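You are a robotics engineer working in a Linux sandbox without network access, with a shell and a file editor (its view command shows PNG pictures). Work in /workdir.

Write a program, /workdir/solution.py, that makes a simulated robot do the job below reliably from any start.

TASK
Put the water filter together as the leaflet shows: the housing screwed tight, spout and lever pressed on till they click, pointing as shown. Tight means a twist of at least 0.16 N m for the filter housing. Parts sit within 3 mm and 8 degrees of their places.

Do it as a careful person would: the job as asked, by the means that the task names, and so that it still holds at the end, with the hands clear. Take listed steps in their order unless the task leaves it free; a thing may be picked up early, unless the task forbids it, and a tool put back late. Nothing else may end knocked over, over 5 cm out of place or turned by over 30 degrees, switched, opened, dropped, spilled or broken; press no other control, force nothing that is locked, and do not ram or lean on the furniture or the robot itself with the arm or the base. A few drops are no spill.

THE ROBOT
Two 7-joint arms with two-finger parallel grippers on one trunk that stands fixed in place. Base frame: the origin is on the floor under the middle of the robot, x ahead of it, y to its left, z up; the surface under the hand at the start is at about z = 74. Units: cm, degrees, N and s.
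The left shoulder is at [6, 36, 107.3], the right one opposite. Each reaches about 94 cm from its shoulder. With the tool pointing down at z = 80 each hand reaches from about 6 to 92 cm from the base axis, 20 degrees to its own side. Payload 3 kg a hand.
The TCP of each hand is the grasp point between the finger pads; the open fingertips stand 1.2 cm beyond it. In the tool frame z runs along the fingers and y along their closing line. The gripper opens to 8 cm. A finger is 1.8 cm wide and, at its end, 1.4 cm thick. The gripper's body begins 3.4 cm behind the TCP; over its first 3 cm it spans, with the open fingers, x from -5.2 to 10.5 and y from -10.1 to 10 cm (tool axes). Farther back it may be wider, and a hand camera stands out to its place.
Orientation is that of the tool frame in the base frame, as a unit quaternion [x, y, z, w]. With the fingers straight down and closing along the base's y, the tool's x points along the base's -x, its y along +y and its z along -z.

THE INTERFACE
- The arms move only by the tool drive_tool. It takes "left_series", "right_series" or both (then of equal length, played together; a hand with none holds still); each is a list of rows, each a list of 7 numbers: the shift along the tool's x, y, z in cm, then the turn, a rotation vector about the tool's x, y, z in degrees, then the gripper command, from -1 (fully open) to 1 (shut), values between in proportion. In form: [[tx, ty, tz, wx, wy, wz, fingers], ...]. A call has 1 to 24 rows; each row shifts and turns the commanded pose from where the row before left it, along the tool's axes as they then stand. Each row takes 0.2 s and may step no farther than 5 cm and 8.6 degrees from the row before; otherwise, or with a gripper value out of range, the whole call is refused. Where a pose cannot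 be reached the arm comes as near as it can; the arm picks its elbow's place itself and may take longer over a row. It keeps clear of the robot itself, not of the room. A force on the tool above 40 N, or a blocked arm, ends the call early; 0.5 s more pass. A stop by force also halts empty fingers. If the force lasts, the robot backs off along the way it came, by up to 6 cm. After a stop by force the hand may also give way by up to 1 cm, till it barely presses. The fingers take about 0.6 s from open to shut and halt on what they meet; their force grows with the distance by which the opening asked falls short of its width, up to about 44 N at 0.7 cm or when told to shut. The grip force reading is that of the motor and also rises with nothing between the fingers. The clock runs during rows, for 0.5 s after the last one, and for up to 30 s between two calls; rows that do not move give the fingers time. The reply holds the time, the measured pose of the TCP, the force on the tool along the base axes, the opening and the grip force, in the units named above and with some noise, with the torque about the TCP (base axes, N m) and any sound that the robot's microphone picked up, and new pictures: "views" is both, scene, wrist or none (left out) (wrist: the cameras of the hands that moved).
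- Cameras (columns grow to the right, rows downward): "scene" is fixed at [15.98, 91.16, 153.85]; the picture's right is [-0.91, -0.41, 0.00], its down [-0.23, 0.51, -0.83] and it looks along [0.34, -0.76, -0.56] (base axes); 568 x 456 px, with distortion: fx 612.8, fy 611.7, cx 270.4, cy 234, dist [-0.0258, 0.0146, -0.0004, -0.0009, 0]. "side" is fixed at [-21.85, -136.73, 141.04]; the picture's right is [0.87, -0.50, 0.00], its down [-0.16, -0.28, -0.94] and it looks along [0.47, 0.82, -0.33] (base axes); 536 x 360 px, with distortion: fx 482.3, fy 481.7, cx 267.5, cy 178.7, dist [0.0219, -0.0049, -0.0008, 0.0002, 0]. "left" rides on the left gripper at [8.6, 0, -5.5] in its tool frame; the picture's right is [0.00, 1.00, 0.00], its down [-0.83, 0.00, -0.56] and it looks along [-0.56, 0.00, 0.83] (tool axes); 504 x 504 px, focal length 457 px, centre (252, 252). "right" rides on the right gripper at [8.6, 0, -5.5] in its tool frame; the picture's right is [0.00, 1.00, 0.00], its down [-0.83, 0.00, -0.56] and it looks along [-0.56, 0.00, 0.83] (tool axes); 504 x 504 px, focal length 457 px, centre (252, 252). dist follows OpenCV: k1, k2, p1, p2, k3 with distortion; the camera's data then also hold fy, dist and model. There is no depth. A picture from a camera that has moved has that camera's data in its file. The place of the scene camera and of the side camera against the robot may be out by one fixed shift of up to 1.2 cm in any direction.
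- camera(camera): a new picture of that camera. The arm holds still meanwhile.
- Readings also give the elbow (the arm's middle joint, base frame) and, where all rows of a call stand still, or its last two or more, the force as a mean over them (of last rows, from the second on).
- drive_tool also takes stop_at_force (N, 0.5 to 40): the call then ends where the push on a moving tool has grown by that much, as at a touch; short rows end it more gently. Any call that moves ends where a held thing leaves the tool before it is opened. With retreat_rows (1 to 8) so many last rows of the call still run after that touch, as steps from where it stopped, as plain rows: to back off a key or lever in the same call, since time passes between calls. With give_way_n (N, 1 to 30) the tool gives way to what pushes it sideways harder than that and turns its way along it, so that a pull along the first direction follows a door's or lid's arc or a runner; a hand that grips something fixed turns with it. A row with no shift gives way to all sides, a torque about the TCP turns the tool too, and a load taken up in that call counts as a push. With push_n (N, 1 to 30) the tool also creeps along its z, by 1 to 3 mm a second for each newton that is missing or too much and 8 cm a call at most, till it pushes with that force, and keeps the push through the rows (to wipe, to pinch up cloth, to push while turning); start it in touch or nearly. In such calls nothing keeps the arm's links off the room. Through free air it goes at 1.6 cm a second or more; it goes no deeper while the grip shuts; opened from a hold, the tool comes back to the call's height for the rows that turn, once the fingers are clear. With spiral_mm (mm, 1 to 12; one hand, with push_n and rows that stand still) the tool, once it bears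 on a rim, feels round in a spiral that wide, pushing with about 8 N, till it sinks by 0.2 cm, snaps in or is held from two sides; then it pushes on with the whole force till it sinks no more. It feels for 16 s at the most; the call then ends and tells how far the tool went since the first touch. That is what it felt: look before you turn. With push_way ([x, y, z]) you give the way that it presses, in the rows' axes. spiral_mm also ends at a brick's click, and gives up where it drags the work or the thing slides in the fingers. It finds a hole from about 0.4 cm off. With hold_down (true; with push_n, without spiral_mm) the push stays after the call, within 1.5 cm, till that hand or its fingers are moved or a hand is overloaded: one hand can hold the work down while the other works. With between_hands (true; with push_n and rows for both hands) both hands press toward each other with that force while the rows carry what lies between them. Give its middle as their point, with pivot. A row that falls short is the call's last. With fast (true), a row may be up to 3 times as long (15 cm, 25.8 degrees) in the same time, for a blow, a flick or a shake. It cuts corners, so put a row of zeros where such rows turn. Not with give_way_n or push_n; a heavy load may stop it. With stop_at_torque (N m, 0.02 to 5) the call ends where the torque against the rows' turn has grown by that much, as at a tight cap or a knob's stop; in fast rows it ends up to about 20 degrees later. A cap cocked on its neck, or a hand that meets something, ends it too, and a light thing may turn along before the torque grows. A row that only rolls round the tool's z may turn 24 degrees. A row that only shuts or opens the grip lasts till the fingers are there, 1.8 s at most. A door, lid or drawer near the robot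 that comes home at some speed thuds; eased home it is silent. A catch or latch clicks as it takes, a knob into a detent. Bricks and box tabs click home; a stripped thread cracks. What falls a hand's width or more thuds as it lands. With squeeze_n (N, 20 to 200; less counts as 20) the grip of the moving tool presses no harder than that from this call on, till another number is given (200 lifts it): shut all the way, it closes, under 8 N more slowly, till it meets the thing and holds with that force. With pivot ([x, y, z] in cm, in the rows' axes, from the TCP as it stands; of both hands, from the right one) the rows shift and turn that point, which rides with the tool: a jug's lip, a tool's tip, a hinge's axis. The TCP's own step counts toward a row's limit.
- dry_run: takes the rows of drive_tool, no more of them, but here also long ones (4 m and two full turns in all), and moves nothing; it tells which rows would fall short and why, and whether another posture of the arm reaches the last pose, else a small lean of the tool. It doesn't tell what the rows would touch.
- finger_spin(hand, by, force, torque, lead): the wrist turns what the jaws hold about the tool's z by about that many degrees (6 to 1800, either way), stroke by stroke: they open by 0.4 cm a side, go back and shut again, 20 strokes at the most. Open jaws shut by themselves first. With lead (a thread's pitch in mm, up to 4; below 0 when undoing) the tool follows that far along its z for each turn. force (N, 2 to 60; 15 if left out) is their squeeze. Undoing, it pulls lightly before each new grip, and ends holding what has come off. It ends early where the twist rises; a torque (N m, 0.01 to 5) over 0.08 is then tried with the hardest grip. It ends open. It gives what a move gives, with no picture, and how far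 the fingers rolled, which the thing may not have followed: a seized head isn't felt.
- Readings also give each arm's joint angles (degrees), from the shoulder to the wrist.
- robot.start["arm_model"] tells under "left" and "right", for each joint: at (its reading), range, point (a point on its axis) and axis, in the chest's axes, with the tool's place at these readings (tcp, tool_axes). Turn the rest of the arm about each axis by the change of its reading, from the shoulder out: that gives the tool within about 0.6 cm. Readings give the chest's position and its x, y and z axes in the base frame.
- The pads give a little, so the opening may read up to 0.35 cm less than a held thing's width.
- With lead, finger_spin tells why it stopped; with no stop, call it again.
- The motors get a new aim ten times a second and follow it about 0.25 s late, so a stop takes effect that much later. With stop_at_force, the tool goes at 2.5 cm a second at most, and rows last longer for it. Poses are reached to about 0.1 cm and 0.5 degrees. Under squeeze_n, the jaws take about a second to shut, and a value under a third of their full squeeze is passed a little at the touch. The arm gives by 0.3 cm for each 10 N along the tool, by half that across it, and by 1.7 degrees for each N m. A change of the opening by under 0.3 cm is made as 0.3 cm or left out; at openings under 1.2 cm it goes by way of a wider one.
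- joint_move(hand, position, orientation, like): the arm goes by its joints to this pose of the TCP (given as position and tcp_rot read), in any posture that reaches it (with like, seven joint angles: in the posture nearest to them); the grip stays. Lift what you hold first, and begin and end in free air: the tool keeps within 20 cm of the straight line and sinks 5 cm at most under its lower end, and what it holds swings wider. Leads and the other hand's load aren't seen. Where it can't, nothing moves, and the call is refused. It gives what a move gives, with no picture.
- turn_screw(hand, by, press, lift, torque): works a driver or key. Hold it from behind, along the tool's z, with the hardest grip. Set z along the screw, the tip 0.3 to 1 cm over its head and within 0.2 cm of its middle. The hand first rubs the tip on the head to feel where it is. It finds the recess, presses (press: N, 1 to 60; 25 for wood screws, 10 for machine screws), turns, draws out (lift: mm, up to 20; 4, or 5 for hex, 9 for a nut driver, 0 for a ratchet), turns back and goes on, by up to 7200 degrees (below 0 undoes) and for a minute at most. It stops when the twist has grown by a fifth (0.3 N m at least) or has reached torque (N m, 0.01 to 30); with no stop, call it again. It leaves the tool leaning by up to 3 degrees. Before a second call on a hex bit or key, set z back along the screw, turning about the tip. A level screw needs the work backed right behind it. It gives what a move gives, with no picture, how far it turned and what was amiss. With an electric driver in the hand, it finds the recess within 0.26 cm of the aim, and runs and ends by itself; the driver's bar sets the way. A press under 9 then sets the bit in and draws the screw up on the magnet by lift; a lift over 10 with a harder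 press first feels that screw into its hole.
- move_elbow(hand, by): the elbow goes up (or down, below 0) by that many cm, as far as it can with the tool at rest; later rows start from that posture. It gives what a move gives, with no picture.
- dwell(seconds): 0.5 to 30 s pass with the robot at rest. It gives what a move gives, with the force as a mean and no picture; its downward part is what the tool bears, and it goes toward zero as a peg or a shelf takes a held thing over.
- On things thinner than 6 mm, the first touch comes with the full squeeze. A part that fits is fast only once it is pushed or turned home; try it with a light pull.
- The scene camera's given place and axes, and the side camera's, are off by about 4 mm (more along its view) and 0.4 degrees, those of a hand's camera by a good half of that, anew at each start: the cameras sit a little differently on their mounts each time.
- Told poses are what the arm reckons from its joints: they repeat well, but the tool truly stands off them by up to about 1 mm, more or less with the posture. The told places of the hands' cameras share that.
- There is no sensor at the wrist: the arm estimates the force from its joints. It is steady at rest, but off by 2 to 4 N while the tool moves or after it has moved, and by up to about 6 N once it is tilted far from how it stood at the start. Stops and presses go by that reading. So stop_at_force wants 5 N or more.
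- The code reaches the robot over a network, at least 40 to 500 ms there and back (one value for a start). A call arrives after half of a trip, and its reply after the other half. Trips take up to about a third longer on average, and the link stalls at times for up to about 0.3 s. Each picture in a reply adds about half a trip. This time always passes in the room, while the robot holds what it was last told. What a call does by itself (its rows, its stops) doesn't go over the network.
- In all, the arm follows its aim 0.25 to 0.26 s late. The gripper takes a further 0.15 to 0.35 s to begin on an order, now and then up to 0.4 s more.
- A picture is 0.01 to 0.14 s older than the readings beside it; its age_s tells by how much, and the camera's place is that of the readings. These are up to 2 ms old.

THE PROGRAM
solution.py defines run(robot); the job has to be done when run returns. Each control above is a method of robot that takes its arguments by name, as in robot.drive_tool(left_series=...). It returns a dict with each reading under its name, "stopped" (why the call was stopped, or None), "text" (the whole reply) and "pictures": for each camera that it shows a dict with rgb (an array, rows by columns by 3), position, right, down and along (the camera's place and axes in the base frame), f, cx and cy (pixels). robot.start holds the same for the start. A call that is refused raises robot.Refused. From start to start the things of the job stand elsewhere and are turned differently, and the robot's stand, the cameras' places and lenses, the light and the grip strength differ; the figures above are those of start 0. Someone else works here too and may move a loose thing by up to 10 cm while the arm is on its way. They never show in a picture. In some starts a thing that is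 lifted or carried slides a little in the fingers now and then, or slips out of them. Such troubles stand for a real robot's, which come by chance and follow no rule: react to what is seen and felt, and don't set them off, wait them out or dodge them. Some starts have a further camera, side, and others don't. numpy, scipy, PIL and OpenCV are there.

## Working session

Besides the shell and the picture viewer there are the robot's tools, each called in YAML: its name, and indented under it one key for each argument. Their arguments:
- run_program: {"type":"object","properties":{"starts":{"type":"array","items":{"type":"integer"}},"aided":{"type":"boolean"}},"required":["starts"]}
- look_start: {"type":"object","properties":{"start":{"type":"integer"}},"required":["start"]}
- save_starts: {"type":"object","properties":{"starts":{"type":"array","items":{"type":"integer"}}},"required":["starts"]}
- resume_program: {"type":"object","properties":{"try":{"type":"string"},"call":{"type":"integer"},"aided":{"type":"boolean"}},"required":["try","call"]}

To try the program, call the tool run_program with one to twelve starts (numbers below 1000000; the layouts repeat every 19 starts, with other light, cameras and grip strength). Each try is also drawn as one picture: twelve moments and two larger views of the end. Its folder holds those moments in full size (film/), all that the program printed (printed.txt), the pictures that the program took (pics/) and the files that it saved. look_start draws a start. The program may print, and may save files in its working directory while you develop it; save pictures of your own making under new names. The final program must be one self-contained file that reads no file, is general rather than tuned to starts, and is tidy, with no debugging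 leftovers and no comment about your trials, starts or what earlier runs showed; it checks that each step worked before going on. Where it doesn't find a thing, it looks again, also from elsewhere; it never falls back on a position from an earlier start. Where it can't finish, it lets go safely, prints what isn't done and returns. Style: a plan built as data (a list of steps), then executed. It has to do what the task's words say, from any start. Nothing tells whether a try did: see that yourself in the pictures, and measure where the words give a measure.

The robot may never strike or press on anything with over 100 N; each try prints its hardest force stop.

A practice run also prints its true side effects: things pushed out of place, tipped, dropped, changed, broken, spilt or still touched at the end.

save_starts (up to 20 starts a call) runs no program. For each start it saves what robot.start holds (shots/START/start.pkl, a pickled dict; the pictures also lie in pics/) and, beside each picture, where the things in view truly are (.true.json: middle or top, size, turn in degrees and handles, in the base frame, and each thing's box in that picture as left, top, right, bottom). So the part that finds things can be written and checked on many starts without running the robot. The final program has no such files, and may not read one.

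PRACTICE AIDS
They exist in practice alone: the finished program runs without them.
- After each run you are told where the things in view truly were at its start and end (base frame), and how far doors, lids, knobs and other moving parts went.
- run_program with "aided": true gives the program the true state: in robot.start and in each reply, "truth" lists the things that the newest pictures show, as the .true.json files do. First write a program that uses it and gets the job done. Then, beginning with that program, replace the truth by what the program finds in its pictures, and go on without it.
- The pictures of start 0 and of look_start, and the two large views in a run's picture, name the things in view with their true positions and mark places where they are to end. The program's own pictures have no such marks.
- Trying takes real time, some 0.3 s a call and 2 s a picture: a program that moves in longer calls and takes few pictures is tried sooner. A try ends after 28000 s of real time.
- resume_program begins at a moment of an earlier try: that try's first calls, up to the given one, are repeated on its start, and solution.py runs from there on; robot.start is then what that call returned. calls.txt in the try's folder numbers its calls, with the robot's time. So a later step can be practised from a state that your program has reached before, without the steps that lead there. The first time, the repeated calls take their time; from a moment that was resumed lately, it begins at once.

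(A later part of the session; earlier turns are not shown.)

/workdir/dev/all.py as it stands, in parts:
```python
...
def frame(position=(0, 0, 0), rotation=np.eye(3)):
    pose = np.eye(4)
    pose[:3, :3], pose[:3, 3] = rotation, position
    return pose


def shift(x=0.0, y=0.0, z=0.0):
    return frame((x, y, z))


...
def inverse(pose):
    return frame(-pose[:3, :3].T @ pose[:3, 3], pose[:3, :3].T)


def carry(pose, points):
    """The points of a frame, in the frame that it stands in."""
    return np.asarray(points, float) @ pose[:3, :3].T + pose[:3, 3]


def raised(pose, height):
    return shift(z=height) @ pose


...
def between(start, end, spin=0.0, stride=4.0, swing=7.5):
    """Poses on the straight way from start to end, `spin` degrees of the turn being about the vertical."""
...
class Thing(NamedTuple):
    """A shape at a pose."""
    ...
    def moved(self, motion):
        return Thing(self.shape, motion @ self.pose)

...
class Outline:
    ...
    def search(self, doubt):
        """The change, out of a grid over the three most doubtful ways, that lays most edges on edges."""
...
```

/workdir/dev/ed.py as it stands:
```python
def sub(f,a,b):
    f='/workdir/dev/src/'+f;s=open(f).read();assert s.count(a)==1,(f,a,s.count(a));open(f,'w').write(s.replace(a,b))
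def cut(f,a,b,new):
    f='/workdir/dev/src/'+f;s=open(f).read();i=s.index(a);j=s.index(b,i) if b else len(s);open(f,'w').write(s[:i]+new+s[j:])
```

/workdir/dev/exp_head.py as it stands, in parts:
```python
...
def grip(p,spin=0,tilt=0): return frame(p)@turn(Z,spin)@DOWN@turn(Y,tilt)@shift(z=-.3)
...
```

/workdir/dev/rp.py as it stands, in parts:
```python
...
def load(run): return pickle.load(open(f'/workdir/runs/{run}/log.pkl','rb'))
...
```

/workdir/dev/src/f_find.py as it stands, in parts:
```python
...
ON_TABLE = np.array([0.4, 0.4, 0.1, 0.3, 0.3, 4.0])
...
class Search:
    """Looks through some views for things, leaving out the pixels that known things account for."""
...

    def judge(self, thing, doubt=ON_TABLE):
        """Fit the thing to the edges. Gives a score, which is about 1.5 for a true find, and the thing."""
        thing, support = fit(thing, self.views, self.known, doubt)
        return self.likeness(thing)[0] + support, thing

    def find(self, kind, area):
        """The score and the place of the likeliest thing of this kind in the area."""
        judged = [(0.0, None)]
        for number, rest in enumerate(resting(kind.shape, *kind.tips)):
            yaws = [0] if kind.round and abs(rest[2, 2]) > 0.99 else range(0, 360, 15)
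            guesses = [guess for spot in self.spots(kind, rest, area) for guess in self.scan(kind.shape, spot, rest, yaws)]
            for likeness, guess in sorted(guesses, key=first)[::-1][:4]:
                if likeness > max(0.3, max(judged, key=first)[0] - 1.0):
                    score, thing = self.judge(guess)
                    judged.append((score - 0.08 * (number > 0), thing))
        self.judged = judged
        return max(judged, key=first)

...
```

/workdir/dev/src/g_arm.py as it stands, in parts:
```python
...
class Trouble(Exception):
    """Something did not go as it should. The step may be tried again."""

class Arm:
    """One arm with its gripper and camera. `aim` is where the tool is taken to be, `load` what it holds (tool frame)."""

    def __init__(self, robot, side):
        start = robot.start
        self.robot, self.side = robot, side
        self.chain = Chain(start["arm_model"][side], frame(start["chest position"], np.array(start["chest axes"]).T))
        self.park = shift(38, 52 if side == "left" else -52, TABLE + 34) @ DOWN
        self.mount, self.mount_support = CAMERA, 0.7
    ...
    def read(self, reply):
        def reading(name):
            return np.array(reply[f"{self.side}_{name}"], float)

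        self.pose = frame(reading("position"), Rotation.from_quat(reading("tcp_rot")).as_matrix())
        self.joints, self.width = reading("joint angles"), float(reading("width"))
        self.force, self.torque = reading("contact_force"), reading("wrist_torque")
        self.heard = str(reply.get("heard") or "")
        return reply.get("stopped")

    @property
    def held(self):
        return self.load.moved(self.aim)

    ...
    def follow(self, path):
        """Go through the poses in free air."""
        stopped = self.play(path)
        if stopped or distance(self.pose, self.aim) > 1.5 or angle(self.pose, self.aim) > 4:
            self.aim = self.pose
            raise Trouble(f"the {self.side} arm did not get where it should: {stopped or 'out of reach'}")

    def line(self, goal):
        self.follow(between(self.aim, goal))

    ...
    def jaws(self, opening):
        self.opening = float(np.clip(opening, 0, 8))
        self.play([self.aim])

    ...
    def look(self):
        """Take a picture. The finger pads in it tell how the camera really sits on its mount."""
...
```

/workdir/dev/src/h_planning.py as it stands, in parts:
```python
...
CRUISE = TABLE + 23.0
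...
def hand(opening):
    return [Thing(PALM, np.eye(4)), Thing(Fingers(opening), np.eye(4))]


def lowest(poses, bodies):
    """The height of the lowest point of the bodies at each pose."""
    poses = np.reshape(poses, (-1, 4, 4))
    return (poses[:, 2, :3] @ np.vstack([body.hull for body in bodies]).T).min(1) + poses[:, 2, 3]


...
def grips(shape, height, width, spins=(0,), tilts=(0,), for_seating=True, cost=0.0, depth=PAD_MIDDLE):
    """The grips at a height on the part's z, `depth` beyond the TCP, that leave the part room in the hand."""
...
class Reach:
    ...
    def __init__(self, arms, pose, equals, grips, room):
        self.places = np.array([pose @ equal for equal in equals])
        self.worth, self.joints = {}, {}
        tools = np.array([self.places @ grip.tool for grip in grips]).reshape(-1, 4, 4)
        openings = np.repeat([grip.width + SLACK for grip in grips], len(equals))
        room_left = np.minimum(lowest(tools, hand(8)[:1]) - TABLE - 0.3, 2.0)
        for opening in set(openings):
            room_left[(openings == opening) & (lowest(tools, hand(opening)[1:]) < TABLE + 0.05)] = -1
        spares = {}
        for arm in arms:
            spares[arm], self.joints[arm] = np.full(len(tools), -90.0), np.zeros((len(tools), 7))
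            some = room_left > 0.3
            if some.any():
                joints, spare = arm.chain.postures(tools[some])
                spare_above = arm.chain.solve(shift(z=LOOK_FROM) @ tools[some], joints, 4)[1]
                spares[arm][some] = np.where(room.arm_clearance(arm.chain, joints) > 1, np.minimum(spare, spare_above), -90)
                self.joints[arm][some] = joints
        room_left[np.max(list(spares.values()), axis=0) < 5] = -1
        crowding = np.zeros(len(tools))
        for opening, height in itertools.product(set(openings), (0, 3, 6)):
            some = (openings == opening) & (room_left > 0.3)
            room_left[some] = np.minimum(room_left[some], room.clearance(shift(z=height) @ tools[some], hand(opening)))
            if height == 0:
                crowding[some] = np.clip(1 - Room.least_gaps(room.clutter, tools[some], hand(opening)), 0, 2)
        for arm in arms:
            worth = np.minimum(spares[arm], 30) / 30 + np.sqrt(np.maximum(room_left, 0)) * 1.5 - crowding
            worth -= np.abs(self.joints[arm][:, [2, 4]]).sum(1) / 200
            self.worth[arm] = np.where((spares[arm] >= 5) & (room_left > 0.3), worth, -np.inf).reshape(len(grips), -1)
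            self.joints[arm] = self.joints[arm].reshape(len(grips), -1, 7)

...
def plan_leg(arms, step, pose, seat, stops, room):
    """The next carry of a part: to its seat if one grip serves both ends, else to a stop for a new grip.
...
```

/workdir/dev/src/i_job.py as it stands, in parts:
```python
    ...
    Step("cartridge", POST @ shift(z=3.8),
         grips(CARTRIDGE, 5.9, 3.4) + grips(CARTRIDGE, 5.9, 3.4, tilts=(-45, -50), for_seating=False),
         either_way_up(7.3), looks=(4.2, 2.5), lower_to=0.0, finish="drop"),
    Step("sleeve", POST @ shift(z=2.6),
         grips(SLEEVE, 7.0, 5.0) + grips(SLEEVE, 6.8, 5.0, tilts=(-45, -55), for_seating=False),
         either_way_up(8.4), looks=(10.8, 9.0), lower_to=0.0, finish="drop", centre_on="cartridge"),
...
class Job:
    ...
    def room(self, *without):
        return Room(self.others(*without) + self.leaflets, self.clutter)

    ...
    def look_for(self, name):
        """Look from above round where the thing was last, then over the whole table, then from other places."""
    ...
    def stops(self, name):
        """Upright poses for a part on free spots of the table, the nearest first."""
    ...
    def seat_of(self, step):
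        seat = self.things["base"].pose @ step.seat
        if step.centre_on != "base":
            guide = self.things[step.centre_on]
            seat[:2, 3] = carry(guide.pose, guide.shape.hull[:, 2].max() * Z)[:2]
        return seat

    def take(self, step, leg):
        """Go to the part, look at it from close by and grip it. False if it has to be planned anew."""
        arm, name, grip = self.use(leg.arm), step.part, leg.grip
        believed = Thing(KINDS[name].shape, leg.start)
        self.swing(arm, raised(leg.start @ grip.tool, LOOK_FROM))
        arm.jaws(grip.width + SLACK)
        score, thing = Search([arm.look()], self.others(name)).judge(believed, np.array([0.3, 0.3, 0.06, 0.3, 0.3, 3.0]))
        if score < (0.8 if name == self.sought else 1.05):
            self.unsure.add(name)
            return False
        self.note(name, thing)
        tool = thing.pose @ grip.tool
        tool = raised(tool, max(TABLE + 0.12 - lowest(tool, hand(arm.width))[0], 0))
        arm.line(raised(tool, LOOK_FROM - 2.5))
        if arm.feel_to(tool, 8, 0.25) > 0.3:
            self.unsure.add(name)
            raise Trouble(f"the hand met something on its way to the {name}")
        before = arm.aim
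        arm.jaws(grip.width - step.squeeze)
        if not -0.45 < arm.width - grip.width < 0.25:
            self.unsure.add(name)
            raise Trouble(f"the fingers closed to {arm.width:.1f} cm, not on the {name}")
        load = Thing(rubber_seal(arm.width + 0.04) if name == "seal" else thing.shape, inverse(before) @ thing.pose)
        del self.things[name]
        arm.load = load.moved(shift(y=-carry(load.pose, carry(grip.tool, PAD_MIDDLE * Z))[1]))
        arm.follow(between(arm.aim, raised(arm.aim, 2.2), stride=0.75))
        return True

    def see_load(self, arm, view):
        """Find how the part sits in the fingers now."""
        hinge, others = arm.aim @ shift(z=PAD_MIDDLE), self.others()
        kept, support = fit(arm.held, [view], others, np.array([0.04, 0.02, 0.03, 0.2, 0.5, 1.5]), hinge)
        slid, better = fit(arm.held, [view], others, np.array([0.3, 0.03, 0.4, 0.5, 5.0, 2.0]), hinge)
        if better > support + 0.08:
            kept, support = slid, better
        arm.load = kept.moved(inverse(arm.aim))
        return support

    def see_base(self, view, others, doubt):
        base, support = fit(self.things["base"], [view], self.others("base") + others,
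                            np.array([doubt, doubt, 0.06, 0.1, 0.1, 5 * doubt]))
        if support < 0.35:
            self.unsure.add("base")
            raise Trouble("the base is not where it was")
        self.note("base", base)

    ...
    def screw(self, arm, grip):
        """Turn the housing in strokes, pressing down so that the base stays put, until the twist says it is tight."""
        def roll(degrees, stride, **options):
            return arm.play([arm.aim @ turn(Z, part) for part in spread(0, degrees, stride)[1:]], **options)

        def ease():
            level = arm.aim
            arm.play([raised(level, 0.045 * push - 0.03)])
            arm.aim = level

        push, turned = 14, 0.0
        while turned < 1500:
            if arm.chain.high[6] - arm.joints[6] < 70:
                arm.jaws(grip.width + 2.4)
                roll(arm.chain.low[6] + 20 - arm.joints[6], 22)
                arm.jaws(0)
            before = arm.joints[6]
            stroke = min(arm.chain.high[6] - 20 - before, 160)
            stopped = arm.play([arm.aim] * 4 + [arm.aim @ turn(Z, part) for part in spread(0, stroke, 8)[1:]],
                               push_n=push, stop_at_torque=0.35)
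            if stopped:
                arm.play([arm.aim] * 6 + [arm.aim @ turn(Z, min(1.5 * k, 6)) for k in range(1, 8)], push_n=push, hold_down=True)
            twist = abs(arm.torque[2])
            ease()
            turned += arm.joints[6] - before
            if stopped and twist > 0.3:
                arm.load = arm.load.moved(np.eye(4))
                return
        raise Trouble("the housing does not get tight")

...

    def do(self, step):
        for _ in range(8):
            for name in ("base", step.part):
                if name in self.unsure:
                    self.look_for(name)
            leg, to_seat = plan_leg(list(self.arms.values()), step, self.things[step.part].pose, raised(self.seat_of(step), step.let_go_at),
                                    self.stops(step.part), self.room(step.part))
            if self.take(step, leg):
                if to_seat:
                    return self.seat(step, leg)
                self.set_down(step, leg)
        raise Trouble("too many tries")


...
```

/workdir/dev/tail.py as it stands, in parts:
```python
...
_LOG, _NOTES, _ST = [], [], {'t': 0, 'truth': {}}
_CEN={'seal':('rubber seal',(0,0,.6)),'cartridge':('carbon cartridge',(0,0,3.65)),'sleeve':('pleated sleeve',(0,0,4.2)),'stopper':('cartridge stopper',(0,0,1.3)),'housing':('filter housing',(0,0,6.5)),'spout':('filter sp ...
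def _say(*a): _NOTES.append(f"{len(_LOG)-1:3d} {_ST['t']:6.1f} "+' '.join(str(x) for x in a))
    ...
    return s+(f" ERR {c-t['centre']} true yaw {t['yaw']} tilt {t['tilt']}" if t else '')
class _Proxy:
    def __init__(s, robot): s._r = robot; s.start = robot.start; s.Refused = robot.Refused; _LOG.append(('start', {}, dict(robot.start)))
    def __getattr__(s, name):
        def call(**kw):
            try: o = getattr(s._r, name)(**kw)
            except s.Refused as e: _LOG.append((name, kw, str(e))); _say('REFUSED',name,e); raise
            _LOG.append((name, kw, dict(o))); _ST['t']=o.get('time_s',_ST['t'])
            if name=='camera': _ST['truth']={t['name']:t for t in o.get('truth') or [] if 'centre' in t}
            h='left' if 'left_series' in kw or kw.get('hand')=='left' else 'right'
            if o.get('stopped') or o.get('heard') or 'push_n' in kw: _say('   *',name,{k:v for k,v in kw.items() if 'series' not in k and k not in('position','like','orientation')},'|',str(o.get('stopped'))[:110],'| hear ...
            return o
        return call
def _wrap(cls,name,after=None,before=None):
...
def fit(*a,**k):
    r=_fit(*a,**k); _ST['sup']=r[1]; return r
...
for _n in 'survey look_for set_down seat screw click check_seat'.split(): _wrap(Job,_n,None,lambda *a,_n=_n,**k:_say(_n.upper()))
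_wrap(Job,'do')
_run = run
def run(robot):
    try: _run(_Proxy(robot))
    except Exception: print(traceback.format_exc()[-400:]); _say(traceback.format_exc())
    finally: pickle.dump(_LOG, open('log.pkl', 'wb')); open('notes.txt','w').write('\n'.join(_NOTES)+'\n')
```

resume_program:
  try: "019_start60"
  call: 46
  aided: true

```text
start 60: the program ran to its end; ended at 96 s after 16 calls; force stops 0; side effects: wf carbon on the floor; picture: runs/020_start60/film.png
truly, at the start (base frame, cm): water filter base middle [53.5, 11.3, 76.9], turned 80.0 degrees; rubber seal middle [35.9, -11.3, 74.6], turned 140.0 degrees; carbon cartridge middle [39.0, 16.3, 77.6], turned 84.0 degrees; pleated sleeve middle [48.5, 26.6, 78.2], turned -161.0 degrees; cartridge stopper middle [37.3, 1.6, 75.3], turned -55.0 degrees; filter housing middle [55.6, -12.8, 77.6], turned -127.0 degrees; filter spout middle [43.3, -11.4, 81.1], turned -86.0 degrees; filter lever middle [40.9, 33.9, 74.9], turned 42.0 degrees; upper tier middle [57.5, -30.0, 75.6], turned -180.0 degrees; inner lid middle [57.5, -39.5, 74.9], turned -180.0 degrees; spout stand middle [43.0, -6.7, 75.3], turned -86.0 degrees; divider middle [41.5, -32.9, 77.0], turned -180.0 degrees; leaflet middle [82.7, 7.0, 87.3], turned -93.0 degrees; divider middle [41.5, -37.1, 77.0], turned -180.0 degrees; divider rack middle [41.5, -35.0, 75.1], turned -90.0 degrees; sesame brittle packet middle [48.5, 51.8, 75.3], turned -2.0 degrees
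truly, at the end (base frame, cm): water filter base middle [53.5, 11.3, 76.9], turned 80.0 degrees; rubber seal middle [53.8, 7.9, 77.2], turned 156.0 degrees; carbon cartridge middle [23.6, 19.9, 1.7], turned -150.0 degrees; pleated sleeve middle [48.5, 26.6, 78.2], turned -161.0 degrees; cartridge stopper middle [37.3, 1.6, 75.3], turned -55.0 degrees; filter housing middle [55.6, -12.8, 77.6], turned -127.0 degrees; filter spout middle [43.3, -11.4, 81.1], turned -86.0 degrees; filter lever middle [40.9, 33.9, 74.9], turned 42.0 degrees; spout stand middle [43.0, -6.7, 75.3], turned -86.0 degrees; leaflet middle [82.7, 7.0, 87.3], turned -93.0 degrees; sesame brittle packet middle [48.5, 51.8, 75.3], turned -2.0 degrees; teal mailer right inner wall middle [43.5, 61.8, 74.1], turned to 0.0 degrees (shut 90.0, open 0.0); teal mailer right wall top middle [43.5, 64.8, 74.1], turned to 0.0 degrees (shut 90.0, open 0.0); teal mailer right front ear middle [35.6, 68.4, 74.1], turned to -0.0 degrees (shut 90.0, open 0.0); teal mailer right outer wall middle [43.5, 67.7, 74.1], turned to -0.0 degrees (shut 90.0, open 0.0); teal mailer right back ear middle [51.4, 68.4, 74.1], turned to 0.0 degrees (shut 90.0, open 0.0)
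truly, parts that move: teal mailer right inner wall turns from 90 (shut) to 0 (open) degrees: 0 at the start, 0 to 0 on the way, 0 at the end; teal mailer right wall top turns from 90 (shut) to 0 (open) degrees: 0 at the start, 0 to 0 on the way, 0 at the end; teal mailer right front ear turns from 90 (shut) to 0 (open) degrees: -0 at the start, -0 to -0 on the way, -0 at the end; teal mailer right outer wall turns from 90 (shut) to 0 (open) degrees: -0 at the start, -0 to -0 on the way, -0 at the end; teal mailer right back ear turns from 90 (shut) to 0 (open) degrees: 0 at the start, 0 to 0 on the way, 0 at the end; teal mailer front wall turns from 90 (shut) to 0 (open) degrees: 0 at the start, 0 to 0 on the way, 0 at the end
85.2 [([17.9, 20.2, 4.5], -7.0, 130)]
86.6 [([23.6, 19.9, 1.7], -150.0, 90)]
88.1 [([23.6, 19.9, 1.7], -150.0, 90)]
89.5 [([23.6, 19.9, 1.7], -150.0, 90)]
91.0 [([23.6, 19.9, 1.7], -150.0, 90)]
92.5 [([23.6, 19.9, 1.7], -150.0, 90)]
94.0 [([23.6, 19.9, 1.7], -150.0, 90)]
95.4 [([23.6, 19.9, 1.7], -150.0, 90)]
```

```bash
cd /workdir/dev && python - <<'E'
from ed import *
sub('h_planning.py','lowest(tools, hand(opening)[1:]) < TABLE + 0.05','lowest(tools, hand(opening)[1:]) < TABLE - 0.2')
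sub('g_arm.py','''class Arm:''','''class Dropped(Trouble):
    """What the hand held has left it."""


class Arm:''')
sub('g_arm.py','''        return reply.get("stopped")
''','''        stopped = reply.get("stopped")
        if self.load is not None and (self.width < self.opening + 0.05 or "left the tool" in str(stopped)):
            self.aim = self.pose
            raise Dropped(f"a part slipped out of the {self.side} hand")
        return stopped
''')
sub('i_job.py','grips(CARTRIDGE, 5.9, 3.4) +','grips(CARTRIDGE, 4.2, 3.4) +')
sub('i_job.py','grips(SLEEVE, 7.0, 5.0) +','grips(SLEEVE, 5.4, 5.0) +')
sub('i_job.py','''        arm.follow(between(arm.aim, raised(arm.aim, 2.2), stride=0.75))
        return True''','''        arm.follow(between(arm.aim, raised(arm.aim, 2.2), stride=0.75))
        self.see_load(arm, arm.look())
        return True''')
cut('i_job.py','        kept, support = fit(arm.held','    def see_base','''        search = Search([view], others)
        score, kept = search.judge(arm.held, np.array([0.04, 0.02, 0.03, 0.2, 0.5, 1.5]), hinge)
        for drop in (0.0, 0.8, 1.6, 2.4):
            better, slid = search.judge(arm.held.moved(shift(z=-drop)), np.array([0.25, 0.03, 0.3, 0.5, 5.0, 2.0]), hinge)
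            if better > score + 0.08:
                score, kept = better, slid
        arm.load = kept.moved(inverse(arm.aim))
        return score

''')
sub('f_find.py','def judge(self, thing, doubt=ON_TABLE):','def judge(self, thing, doubt=ON_TABLE, hinge=None):')
sub('f_find.py','self.known, doubt)','self.known, doubt, hinge)')
sub('f_find.py','        self.judged = judged\n','')
sub('i_job.py','''        arm.jaws(grip.width + 2.4)
                roll(arm.chain.low[6] + 20 - arm.joints[6], 22)
                arm.jaws(0)''','''        load, arm.load = arm.load, None
                arm.jaws(grip.width + 2.4)
                roll(arm.chain.low[6] + 20 - arm.joints[6], 22)
                arm.jaws(0)
                arm.load = load''')
sub('i_job.py','''                arm.load = arm.load.moved(np.eye(4))
''','')
cut('i_job.py','    def do(self, step):','def run','''    def advance(self, step):
        """Carry the part once. True if it is seated then."""
        for name in ("base", step.part):
            if name in self.unsure:
                self.look_for(name)
        leg, to_seat = plan_leg(list(self.arms.values()), step, self.things[step.part].pose,
                                raised(self.seat_of(step), step.let_go_at), self.stops(step.part), self.room(step.part))
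        if self.take(step, leg):
            (self.seat if to_seat else self.set_down)(step, leg)
        return step.part in self.seated

    def recover(self, step, trouble):
        for arm in self.arms.values():
            if arm.load is not None and isinstance(trouble, Dropped):
                self.things[step.part], arm.load = Thing(KINDS[step.part].shape, arm.held.pose), None
                self.unsure.add(step.part)
            if arm.load is not None:
                raise trouble
            if arm.aim[2, 3] < CRUISE:
                arm.jaws(min(arm.width + 1, 8))
                arm.line(raised(arm.aim, 6))

    def do(self, step):
        for _ in range(8):
            try:
                if self.advance(step):
                    return
            except Trouble as trouble:
                self.recover(step, trouble)
        raise Trouble("too many tries")


''')
s=open('tail.py').read()
s=s.replace("""            h='left' if""","""            _inhand(o)
            h='left' if""").replace("class _Proxy:","""def _inhand(o):
    j=_ST.get('job')
    if not j or 'left_position' not in o: return
    for h,a in j.arms.items():
        if a.load is None: _ST.pop(h,None); continue
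        n=next((n for n,k in KINDS.items() if k.shape is a.load.shape),'seal'); t=[t for t in o.get('truth') or [] if t['name']==_CEN[n][0]]
        if not t: continue
        p=carry(inverse(frame(o[h+'_position'],Rotation.from_quat(o[h+'_tcp_rot']).as_matrix())),t[0]['centre'])
        p0=_ST.get(h,carry(a.load.pose,_CEN[n][1]))
        if np.linalg.norm(p-p0)>.25: _say('  SLID',n,p-p0,'tilt',t[0]['tilt'],'z',t[0]['centre'][2],'w',o[h+'_width']); p0=p
        _ST[h]=p0
class _Proxy:""").replace("_wrap(Job,'do')","_wrap(Job,'advance');_wrap(Job,'do',None,lambda j,s:_ST.update(job=j))").replace("print(traceback.format_exc()[-400:]); _say(traceback.format_exc())","print(traceback.format_exc()[-100:]); _say(traceback.format_exc())")
open('tail.py','w').write(s)
E
python p1.py 0 3; ./build.sh
```

```text
import 1.4538335800170898 [2, 3, 3, 1, 9, 20, 240]
0 4 seal l3.8 t-0 9r z9 | cart r6.0 t-0 9r z8 | slee r5.1 t-0 12r z13 | stop l5.0 t-0 13r z14 | hous> r3.1 t-78 33r z10 | hous r6.0 t-0 11r z15 | spou l5.2 t-0 18r z7 | leve r4.7 t20 7r z7 4.9
1 8 seal r4.8 t-0 10r z9 | cart r6.0 t-0 10r z8 | slee l5.1 t-0 9r z13 | stop r4.9 t-0 12r z14 | hous> r4.0 t-45 43r z11 | hous l6.0 t-0 11r z15 | spou l5.8 t-0 10r z7 | leve r4.0 t20 20r z9 5.5
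2 0 seal l4.9 t-0 8r z9 | cart r6.0 t-0 11r z10 | slee r5.1 t-0 9r z13 | stop r4.9 t-0 13r z14 | hous> r3.9 t-55 33r z11 | hous l6.0 t-0 11r z15 | spou l5.8 t-0 10r z7 | leve l4.1 t20 19r z13 4.3
1463 ../solution.py
```

run_program:
  starts: [61,62,63,64,65,66]
  aided: true

```text
start 61: the program ran to its end; ended at 387 s after 218 calls; force stops 1, the hardest at 40 N; side effects: wf spout is still touched; picture: runs/021_start61/film.png
truly, at the start (base frame, cm): water filter base middle [66.1, 0.2, 76.9], turned 83.0 degrees; rubber seal middle [54.9, 9.0, 74.6], turned 79.0 degrees; carbon cartridge middle [49.5, 15.0, 77.6], turned 80.0 degrees; pleated sleeve middle [79.4, 17.3, 78.2], turned -88.0 degrees; cartridge stopper middle [44.3, -18.5, 75.3], turned -99.0 degrees; filter housing middle [72.2, -20.0, 77.6], turned -78.0 degrees; filter spout middle [57.7, -22.8, 81.1], turned -76.0 degrees; filter lever middle [54.8, 18.6, 74.9], turned -14.0 degrees; spout stand middle [56.5, -18.3, 75.3], turned -76.0 degrees; divider middle [51.5, -47.9, 77.0], turned -180.0 degrees; sesame brittle packet middle [58.5, 36.8, 75.3], turned -2.0 degrees; divider middle [51.5, -52.1, 77.0], turned -180.0 degrees; divider rack middle [51.5, -50.0, 75.1], turned -90.0 degrees; upper tier middle [67.5, -45.0, 75.6], turned -180.0 degrees
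truly, at the end (base frame, cm): water filter base middle [66.2, 0.2, 76.9], turned 82.0 degrees; rubber seal middle [66.6, -3.2, 77.2], turned 88.0 degrees; carbon cartridge middle [66.7, -3.2, 81.4], turned 72.0 degrees; pleated sleeve middle [66.7, -3.2, 80.8], turned -97.0 degrees; cartridge stopper middle [66.7, -3.1, 85.5], turned -93.0 degrees; filter housing middle [66.7, -3.2, 83.1], turned 37.0 degrees; filter spout middle [66.5, 8.1, 85.2], turned 82.0 degrees; filter lever middle [54.8, 18.6, 74.9], turned -14.0 degrees; spout stand middle [56.9, -18.4, 75.3], turned -75.0 degrees; leaflet middle [90.2, -15.0, 87.3], turned -90.0 degrees; divider middle [51.5, -52.1, 77.0], turned -180.0 degrees; divider middle [51.5, -47.9, 77.0], turned -180.0 degrees; sesame brittle packet middle [58.5, 36.8, 75.3], turned -2.0 degrees; divider rack middle [51.5, -50.0, 75.1], turned -90.0 degrees; omelette cup middle [52.5, -74.5, 76.1], turned -99.0 degrees; inner lid middle [67.5, -54.5, 74.9], turned -180.0 degrees
truly, parts that move: teal mailer right front ear turns from 90 (shut) to 0 (open) degrees: -0 at the start, -0 to -0 on the way, -0 at the end; teal mailer front wall turns from 90 (shut) to 0 (open) degrees: 0 at the start, 0 to 0 on the way, 0 at the end; teal mailer right outer wall turns from 90 (shut) to 0 (open) degrees: -0 at the start, -0 to -0 on the way, -0 at the end; teal mailer right wall top turns from 90 (shut) to 0 (open) degrees: 0 at the start, 0 to 0 on the way, 0 at the end; teal mailer right inner wall turns from 90 (shut) to 0 (open) degrees: 0 at the start, 0 to 0 on the way, 0 at the end; teal mailer right back ear turns from 90 (shut) to 0 (open) degrees: 0 at the start, 0 to 0 on the way, 0 at the end; teal mailer right lid wing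 turns from 90 (shut) to 0 (open) degrees: 0 at the start, 0 to 0 on the way, 0 at the end
tep.part} does not go down to its seat")
<run_path>.Trouble: the spout does not go down to its seat

start 62: the program ran to its end; ended at 343 s after 186 calls; force stops 2, the hardest at 40 N; side effects: wf housing is still touched; picture: runs/021_start62/film.png
truly, at the start (base frame, cm): water filter base middle [55.6, -5.0, 76.9], turned -76.0 degrees; rubber seal middle [61.2, 21.6, 74.6], turned -30.0 degrees; carbon cartridge middle [66.8, 28.8, 77.6], turned 51.0 degrees; pleated sleeve middle [33.7, 27.1, 78.2], turned 13.0 degrees; cartridge stopper middle [55.3, -20.6, 75.3], turned -56.0 degrees; filter housing middle [37.8, 7.3, 77.6], turned -90.0 degrees; filter spout middle [38.6, -23.5, 81.1], turned -81.0 degrees; filter lever middle [53.0, 13.5, 74.9], turned -172.0 degrees; upper tier middle [57.5, -40.0, 75.6], turned -180.0 degrees; divider middle [41.5, -42.9, 77.0], turned -180.0 degrees; divider middle [41.5, -47.1, 77.0], turned -180.0 degrees; divider rack middle [41.5, -45.0, 75.1], turned -90.0 degrees; inner lid middle [57.5, -49.5, 74.9], turned -180.0 degrees; spout stand middle [37.8, -18.8, 75.3], turned -81.0 degrees; leaflet middle [76.8, -9.3, 87.3], turned -95.0 degrees; sesame brittle packet middle [48.5, 41.8, 75.3], turned -2.0 degrees
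truly, at the end (base frame, cm): water filter base middle [55.6, -4.9, 76.9], turned -77.0 degrees; rubber seal middle [54.0, -1.9, 77.2], turned -33.0 degrees; carbon cartridge middle [54.0, -2.0, 81.4], turned 49.0 degrees; pleated sleeve middle [54.0, -1.9, 80.8], turned 11.0 degrees; cartridge stopper middle [54.0, -1.9, 85.5], turned -59.0 degrees; filter housing middle [54.0, -1.9, 83.3], turned -86.0 degrees; filter spout middle [38.6, -23.5, 81.1], turned -81.0 degrees; filter lever middle [53.0, 13.5, 74.9], turned -172.0 degrees; leaflet middle [76.8, -9.3, 87.3], turned -95.0 degrees; spout stand middle [37.8, -18.8, 75.3], turned -81.0 degrees; teal mailer right inner wall middle [43.5, 51.9, 74.1], turned to 0.0 degrees (shut 90.0, open 0.0); teal mailer right front ear middle [35.6, 58.4, 74.1], turned to -0.0 degrees (shut 90.0, open 0.0); teal mailer right outer wall middle [43.5, 57.8, 74.1], turned to -0.0 degrees (shut 90.0, open 0.0); sesame brittle packet middle [48.5, 41.8, 75.3], turned -2.0 degrees; teal mailer right back ear middle [51.4, 58.4, 74.1], turned to 0.0 degrees (shut 90.0, open 0.0); teal mailer front wall middle [35.5, 69.0, 74.1], turned to 0.0 degrees (shut 90.0, open 0.0)
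truly, parts that move: teal mailer right inner wall turns from 90 (shut) to 0 (open) degrees: 0 at the start, 0 to 0 on the way, 0 at the end; teal mailer right front ear turns from 90 (shut) to 0 (open) degrees: -0 at the start, -0 to -0 on the way, -0 at the end; teal mailer right outer wall turns from 90 (shut) to 0 (open) degrees: -0 at the start, -0 to -0 on the way, -0 at the end; teal mailer right back ear turns from 90 (shut) to 0 (open) degrees: 0 at the start, 0 to 0 on the way, 0 at the end; teal mailer front wall turns from 90 (shut) to 0 (open) degrees: 0 at the start, 0 to 0 on the way, 0 at the end; teal mailer back wall turns from 90 (shut) to 0 (open) degrees: -0 at the start, -0 to -0 on the way, -0 at the end; teal mailer right lid wing turns from 90 (shut) to 0 (open) degrees: 0 at the start, 0 to 0 on the way, 0 at the end
 raise Trouble("the housing does not get tight")
<run_path>.Trouble: the housing does not get tight

start 63: the program ran to its end; ended at 340 s after 184 calls; force stops 0; side effects: wf housing is still touched; picture: runs/021_start63/film.png
truly, at the start (base frame, cm): water filter base middle [67.5, -3.3, 76.9], turned -130.0 degrees; rubber seal middle [43.4, 10.4, 74.6], turned -156.0 degrees; carbon cartridge middle [61.1, 21.6, 77.6], turned 40.0 degrees; pleated sleeve middle [49.1, -1.5, 78.2], turned -163.0 degrees; cartridge stopper middle [44.5, -10.7, 75.3], turned -49.0 degrees; filter housing middle [71.3, -22.5, 77.6], turned 109.0 degrees; filter spout middle [56.8, -27.3, 81.1], turned -91.0 degrees; filter lever middle [49.8, 13.2, 74.9], turned 127.0 degrees; spout stand middle [56.8, -22.6, 75.3], turned -91.0 degrees; sesame brittle packet middle [58.5, 41.8, 75.3], turned -2.0 degrees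; divider middle [51.5, -42.9, 77.0], turned -180.0 degrees; divider middle [51.5, -47.1, 77.0], turned -180.0 degrees; upper tier middle [67.5, -40.0, 75.6], turned -180.0 degrees; divider rack middle [51.5, -45.0, 75.1], turned -90.0 degrees; teal mailer right inner wall middle [53.5, 51.8, 74.1], turned to 0.0 degrees (shut 90.0, open 0.0); inner lid middle [67.5, -49.5, 74.9], turned -180.0 degrees
truly, at the end (base frame, cm): water filter base middle [67.4, -3.0, 76.9], turned -132.0 degrees; rubber seal middle [68.9, 0.1, 77.2], turned -157.0 degrees; carbon cartridge middle [69.0, 0.0, 81.4], turned 43.0 degrees; pleated sleeve middle [69.0, -0.1, 80.8], turned -159.0 degrees; cartridge stopper middle [69.0, 0.0, 85.5], turned -47.0 degrees; filter housing middle [68.9, 0.0, 83.3], turned -49.0 degrees; filter spout middle [56.8, -27.3, 81.1], turned -91.0 degrees; filter lever middle [49.8, 13.2, 74.9], turned 127.0 degrees; leaflet middle [92.3, 2.6, 87.3], turned -92.0 degrees; spout stand middle [56.8, -22.6, 75.3], turned -91.0 degrees; teal mailer right front ear middle [45.6, 58.4, 74.1], turned to -0.0 degrees (shut 90.0, open 0.0); teal mailer right inner wall middle [53.5, 51.8, 74.1], turned to 0.0 degrees (shut 90.0, open 0.0); teal mailer right wall top middle [53.5, 54.8, 74.1], turned to 0.0 degrees (shut 90.0, open 0.0); teal mailer right outer wall middle [53.5, 57.7, 74.1], turned to -0.0 degrees (shut 90.0, open 0.0); teal mailer front wall middle [45.5, 69.0, 74.1], turned to 0.0 degrees (shut 90.0, open 0.0); sesame brittle packet middle [58.5, 41.8, 75.3], turned -2.0 degrees
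truly, parts that move: teal mailer right inner wall turns from 90 (shut) to 0 (open) degrees: 0 at the start, 0 to 0 on the way, 0 at the end; teal mailer right wall top turns from 90 (shut) to 0 (open) degrees: 0 at the start, 0 to 0 on the way, 0 at the end; teal mailer right front ear turns from 90 (shut) to 0 (open) degrees: -0 at the start, -0 to -0 on the way, -0 at the end; teal mailer right outer wall turns from 90 (shut) to 0 (open) degrees: -0 at the start, -0 to -0 on the way, -0 at the end; teal mailer front wall turns from 90 (shut) to 0 (open) degrees: 0 at the start, 0 to 0 on the way, 0 at the end; teal mailer right back ear turns from 90 (shut) to 0 (open) degrees: 0 at the start, 0 to 0 on the way, 0 at the end
 raise Trouble("the housing does not get tight")
<run_path>.Trouble: the housing does not get tight

start 64: the program ran to its end; ended at 410 s after 208 calls; force stops 0; side effects: wf spout is still touched; picture: runs/021_start64/film.png
truly, at the start (base frame, cm): water filter base middle [48.0, -8.4, 76.9], turned 13.0 degrees; rubber seal middle [65.1, -9.3, 74.6], turned 36.0 degrees; carbon cartridge middle [71.5, 17.1, 77.6], turned 100.0 degrees; pleated sleeve middle [47.2, 7.1, 78.2], turned -90.0 degrees; cartridge stopper middle [31.5, -9.6, 75.3], turned 31.0 degrees; filter housing middle [59.2, -28.7, 77.6], turned 44.0 degrees; filter spout middle [45.8, -37.6, 81.1], turned -66.0 degrees; filter lever middle [63.4, 0.9, 74.9], turned -161.0 degrees; upper tier middle [57.5, -50.0, 75.6], turned -180.0 degrees; spout stand middle [43.8, -33.3, 75.3], turned -66.0 degrees; divider middle [41.5, -52.9, 77.0], turned -180.0 degrees; inner lid middle [57.5, -59.5, 74.9], turned -180.0 degrees; divider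 middle [41.5, -57.1, 77.0], turned -180.0 degrees; divider rack middle [41.5, -55.0, 75.1], turned -90.0 degrees; leaflet middle [80.8, -7.4, 87.3], turned -90.0 degrees; sesame brittle packet middle [48.5, 31.8, 75.3], turned -2.0 degrees
truly, at the end (base frame, cm): water filter base middle [47.9, -8.4, 76.9], turned 11.0 degrees; rubber seal middle [44.8, -9.8, 77.2], turned 27.0 degrees; carbon cartridge middle [44.9, -9.8, 81.4], turned 96.0 degrees; pleated sleeve middle [44.9, -9.8, 80.8], turned -93.0 degrees; cartridge stopper middle [44.8, -9.8, 85.5], turned 26.0 degrees; filter housing middle [44.8, -9.9, 83.1], turned 147.0 degrees; filter spout middle [55.3, -6.1, 85.1], turned 9.0 degrees; filter lever middle [63.4, 0.9, 74.9], turned -161.0 degrees; leaflet middle [80.8, -7.4, 87.3], turned -90.0 degrees; spout stand middle [44.2, -33.4, 75.3], turned -66.0 degrees; teal mailer right front ear middle [35.6, 48.4, 74.1], turned to -0.0 degrees (shut 90.0, open 0.0); teal mailer right outer wall middle [43.5, 47.8, 74.1], turned to -0.0 degrees (shut 90.0, open 0.0); teal mailer front wall middle [35.5, 59.0, 74.1], turned to 0.0 degrees (shut 90.0, open 0.0); teal mailer middle [43.5, 59.0, 74.1], turned -90.0 degrees; teal mailer right wall top middle [43.5, 44.8, 74.1], turned to 0.0 degrees (shut 90.0, open 0.0); teal mailer right inner wall middle [43.5, 41.9, 74.1], turned to 0.0 degrees (shut 90.0, open 0.0)
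truly, parts that move: teal mailer right front ear turns from 90 (shut) to 0 (open) degrees: -0 at the start, -0 to -0 on the way, -0 at the end; teal mailer right outer wall turns from 90 (shut) to 0 (open) degrees: -0 at the start, -0 to -0 on the way, -0 at the end; teal mailer front wall turns from 90 (shut) to 0 (open) degrees: 0 at the start, 0 to 0 on the way, 0 at the end; teal mailer right wall top turns from 90 (shut) to 0 (open) degrees: 0 at the start, 0 to 0 on the way, 0 at the end; teal mailer right inner wall turns from 90 (shut) to 0 (open) degrees: 0 at the start, 0 to 0 on the way, 0 at the end; teal mailer right back ear turns from 90 (shut) to 0 (open) degrees: 0 at the start, 0 to 0 on the way, 0 at the end; teal mailer back wall turns from 90 (shut) to 0 (open) degrees: -0 at the start, -0 to -0 on the way, -0 at the end; teal mailer right lid wing turns from 90 (shut) to 0 (open) degrees: 0 at the start, 0 to 0 on the way, 0 at the end
tep.part} does not go down to its seat")
<run_path>.Trouble: the spout does not go down to its seat

start 65: the program ran to its end; ended at 204 s after 109 calls; force stops 0; side effects: wf housing is still touched; picture: runs/021_start65/film.png
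truly, at the start (base frame, cm): water filter base middle [50.4, 17.1, 76.9], turned -176.0 degrees; rubber seal middle [56.1, 31.0, 74.6], turned -94.0 degrees; carbon cartridge middle [45.7, 36.8, 77.6], turned -34.0 degrees; pleated sleeve middle [57.6, 2.1, 78.2], turned -82.0 degrees; cartridge stopper middle [35.8, -8.1, 75.3], turned -52.0 degrees; filter housing middle [57.9, -16.6, 77.6], turned 160.0 degrees; filter spout middle [49.1, -5.5, 81.1], turned -73.0 degrees; filter lever middle [32.1, 15.6, 74.9], turned 2.0 degrees; spout stand middle [47.8, -1.0, 75.3], turned -74.0 degrees; sesame brittle packet middle [48.5, 51.8, 75.3], turned -2.0 degrees; teal mailer right inner wall middle [43.5, 61.9, 74.1], turned to 0.0 degrees (shut 90.0, open 0.0); divider middle [41.5, -32.9, 77.0], turned -180.0 degrees; upper tier middle [57.5, -30.0, 75.6], turned -180.0 degrees; teal mailer right back ear middle [51.4, 68.4, 74.1], turned to 0.0 degrees (shut 90.0, open 0.0); divider rack middle [41.5, -35.0, 75.1], turned -90.0 degrees; teal mailer right outer wall middle [43.5, 67.8, 74.1], turned to -0.0 degrees (shut 90.0, open 0.0)
truly, at the end (base frame, cm): water filter base middle [50.4, 17.1, 76.9], turned -176.0 degrees; rubber seal middle [53.7, 18.3, 77.2], turned -90.0 degrees; carbon cartridge middle [53.7, 18.3, 81.4], turned -30.0 degrees; pleated sleeve middle [53.7, 18.3, 80.8], turned -77.0 degrees; cartridge stopper middle [53.8, 18.3, 85.5], turned -47.0 degrees; filter housing middle [57.9, -16.6, 103.3], turned 14.0 degrees; filter spout middle [49.1, -5.5, 81.1], turned -73.0 degrees; filter lever middle [32.1, 15.6, 74.9], turned 2.0 degrees; spout stand middle [47.8, -1.0, 75.3], turned -74.0 degrees; upper tier middle [57.5,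 -30.0, 75.6], turned -180.0 degrees; omelette cup middle [42.5, -59.5, 76.1], turned -99.0 degrees; divider middle [41.5, -32.9, 77.0], turned -180.0 degrees; divider middle [41.5, -37.1, 77.0], turned -180.0 degrees; bean cup middle [42.0, -69.0, 76.1], turned -84.0 degrees; rice tier middle [54.5, -55.0, 76.1], turned -90.0 degrees; divider rack middle [41.5, -35.0, 75.1], turned -90.0 degrees
truly, parts that move: teal mailer right inner wall turns from 90 (shut) to 0 (open) degrees: 0 at the start, 0 to 0 on the way, 0 at the end; teal mailer right back ear turns from 90 (shut) to 0 (open) degrees: 0 at the start, 0 to 0 on the way, 0 at the end; teal mailer right outer wall turns from 90 (shut) to 0 (open) degrees: -0 at the start, -0 to -0 on the way, -0 at the end; teal mailer right lid wing turns from 90 (shut) to 0 (open) degrees: 0 at the start, 0 to 0 on the way, 0 at the end; teal mailer right front ear turns from 90 (shut) to 0 (open) degrees: -0 at the start, -0 to -0 on the way, -0 at the end; teal mailer front wall turns from 90 (shut) to 0 (open) degrees: 0 at the start, 0 to 0 on the way, 0 at the end

<run_path>.Trouble: the left arm did not get where it should: it found no way there; nothing moved

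start 66: the program ran to its end; ended at 351 s after 196 calls; force stops 0; side effects: wf spout is still touched; picture: runs/021_start66/film.png
truly, at the start (base frame, cm): water filter base middle [53.9, 7.4, 76.9], turned 10.0 degrees; rubber seal middle [44.1, 21.6, 74.6], turned 122.0 degrees; carbon cartridge middle [33.8, 6.9, 77.6], turned -56.0 degrees; pleated sleeve middle [37.2, 31.5, 78.2], turned 124.0 degrees; cartridge stopper middle [51.6, -21.0, 75.3], turned 65.0 degrees; filter housing middle [46.7, -9.9, 77.6], turned 84.0 degrees; filter spout middle [33.3, -14.6, 81.1], turned -104.0 degrees; filter lever middle [30.3, 16.6, 74.9], turned 174.0 degrees; upper tier middle [52.5, -35.0, 75.6], turned -180.0 degrees; leaflet middle [77.6, 11.5, 87.3], turned -92.0 degrees; inner lid middle [52.5, -44.5, 74.9], turned -180.0 degrees; divider middle [36.5, -37.9, 77.0], turned -180.0 degrees; divider middle [36.5, -42.1, 77.0], turned -180.0 degrees; leaflet middle [75.4, -60.0, 87.3], turned -90.0 degrees; divider rack middle [36.5, -40.0, 75.1], turned -90.0 degrees; spout stand middle [34.5, -10.0, 75.3], turned -104.0 degrees
truly, at the end (base frame, cm): water filter base middle [54.0, 7.3, 76.9], turned 3.0 degrees; rubber seal middle [50.8, 6.2, 77.2], turned 109.0 degrees; carbon cartridge middle [50.8, 6.2, 81.4], turned -69.0 degrees; pleated sleeve middle [50.9, 6.2, 80.8], turned 112.0 degrees; cartridge stopper middle [50.9, 6.2, 85.5], turned 52.0 degrees; filter housing middle [50.8, 6.2, 83.1], turned 166.0 degrees; filter spout middle [61.6, 8.5, 82.3], turned 2.0 degrees; filter lever middle [30.3, 16.6, 74.9], turned 174.0 degrees; leaflet middle [77.6, 11.5, 87.3], turned -92.0 degrees; divider middle [36.5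, -42.1, 77.0], turned -180.0 degrees; spout stand middle [34.6, -10.2, 75.3], turned -104.0 degrees; divider middle [36.5, -37.9, 77.0], turned -180.0 degrees; omelette cup middle [37.5, -64.5, 76.1], turned -99.0 degrees; rice tier middle [49.5, -60.0, 76.1], turned -90.0 degrees; divider rack middle [36.5, -40.0, 75.1], turned -90.0 degrees; inner lid middle [52.5, -44.5, 74.9], turned -180.0 degrees
truly, parts that move: teal mailer right inner wall turns from 90 (shut) to 0 (open) degrees: 0 at the start, 0 to 0 on the way, 0 at the end; teal mailer right wall top turns from 90 (shut) to 0 (open) degrees: 0 at the start, 0 to 0 on the way, 0 at the end; teal mailer right outer wall turns from 90 (shut) to 0 (open) degrees: -0 at the start, -0 to -0 on the way, -0 at the end; teal mailer right front ear turns from 90 (shut) to 0 (open) degrees: -0 at the start, -0 to -0 on the way, -0 at the end; teal mailer right back ear turns from 90 (shut) to 0 (open) degrees: 0 at the start, 0 to 0 on the way, 0 at the end; teal mailer right lid wing turns from 90 (shut) to 0 (open) degrees: 0 at the start, 0 to 0 on the way, 0 at the end
k
    raise Trouble(f"the {step.part} does not click")
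<run_path>.Trouble: the spout does not click
```

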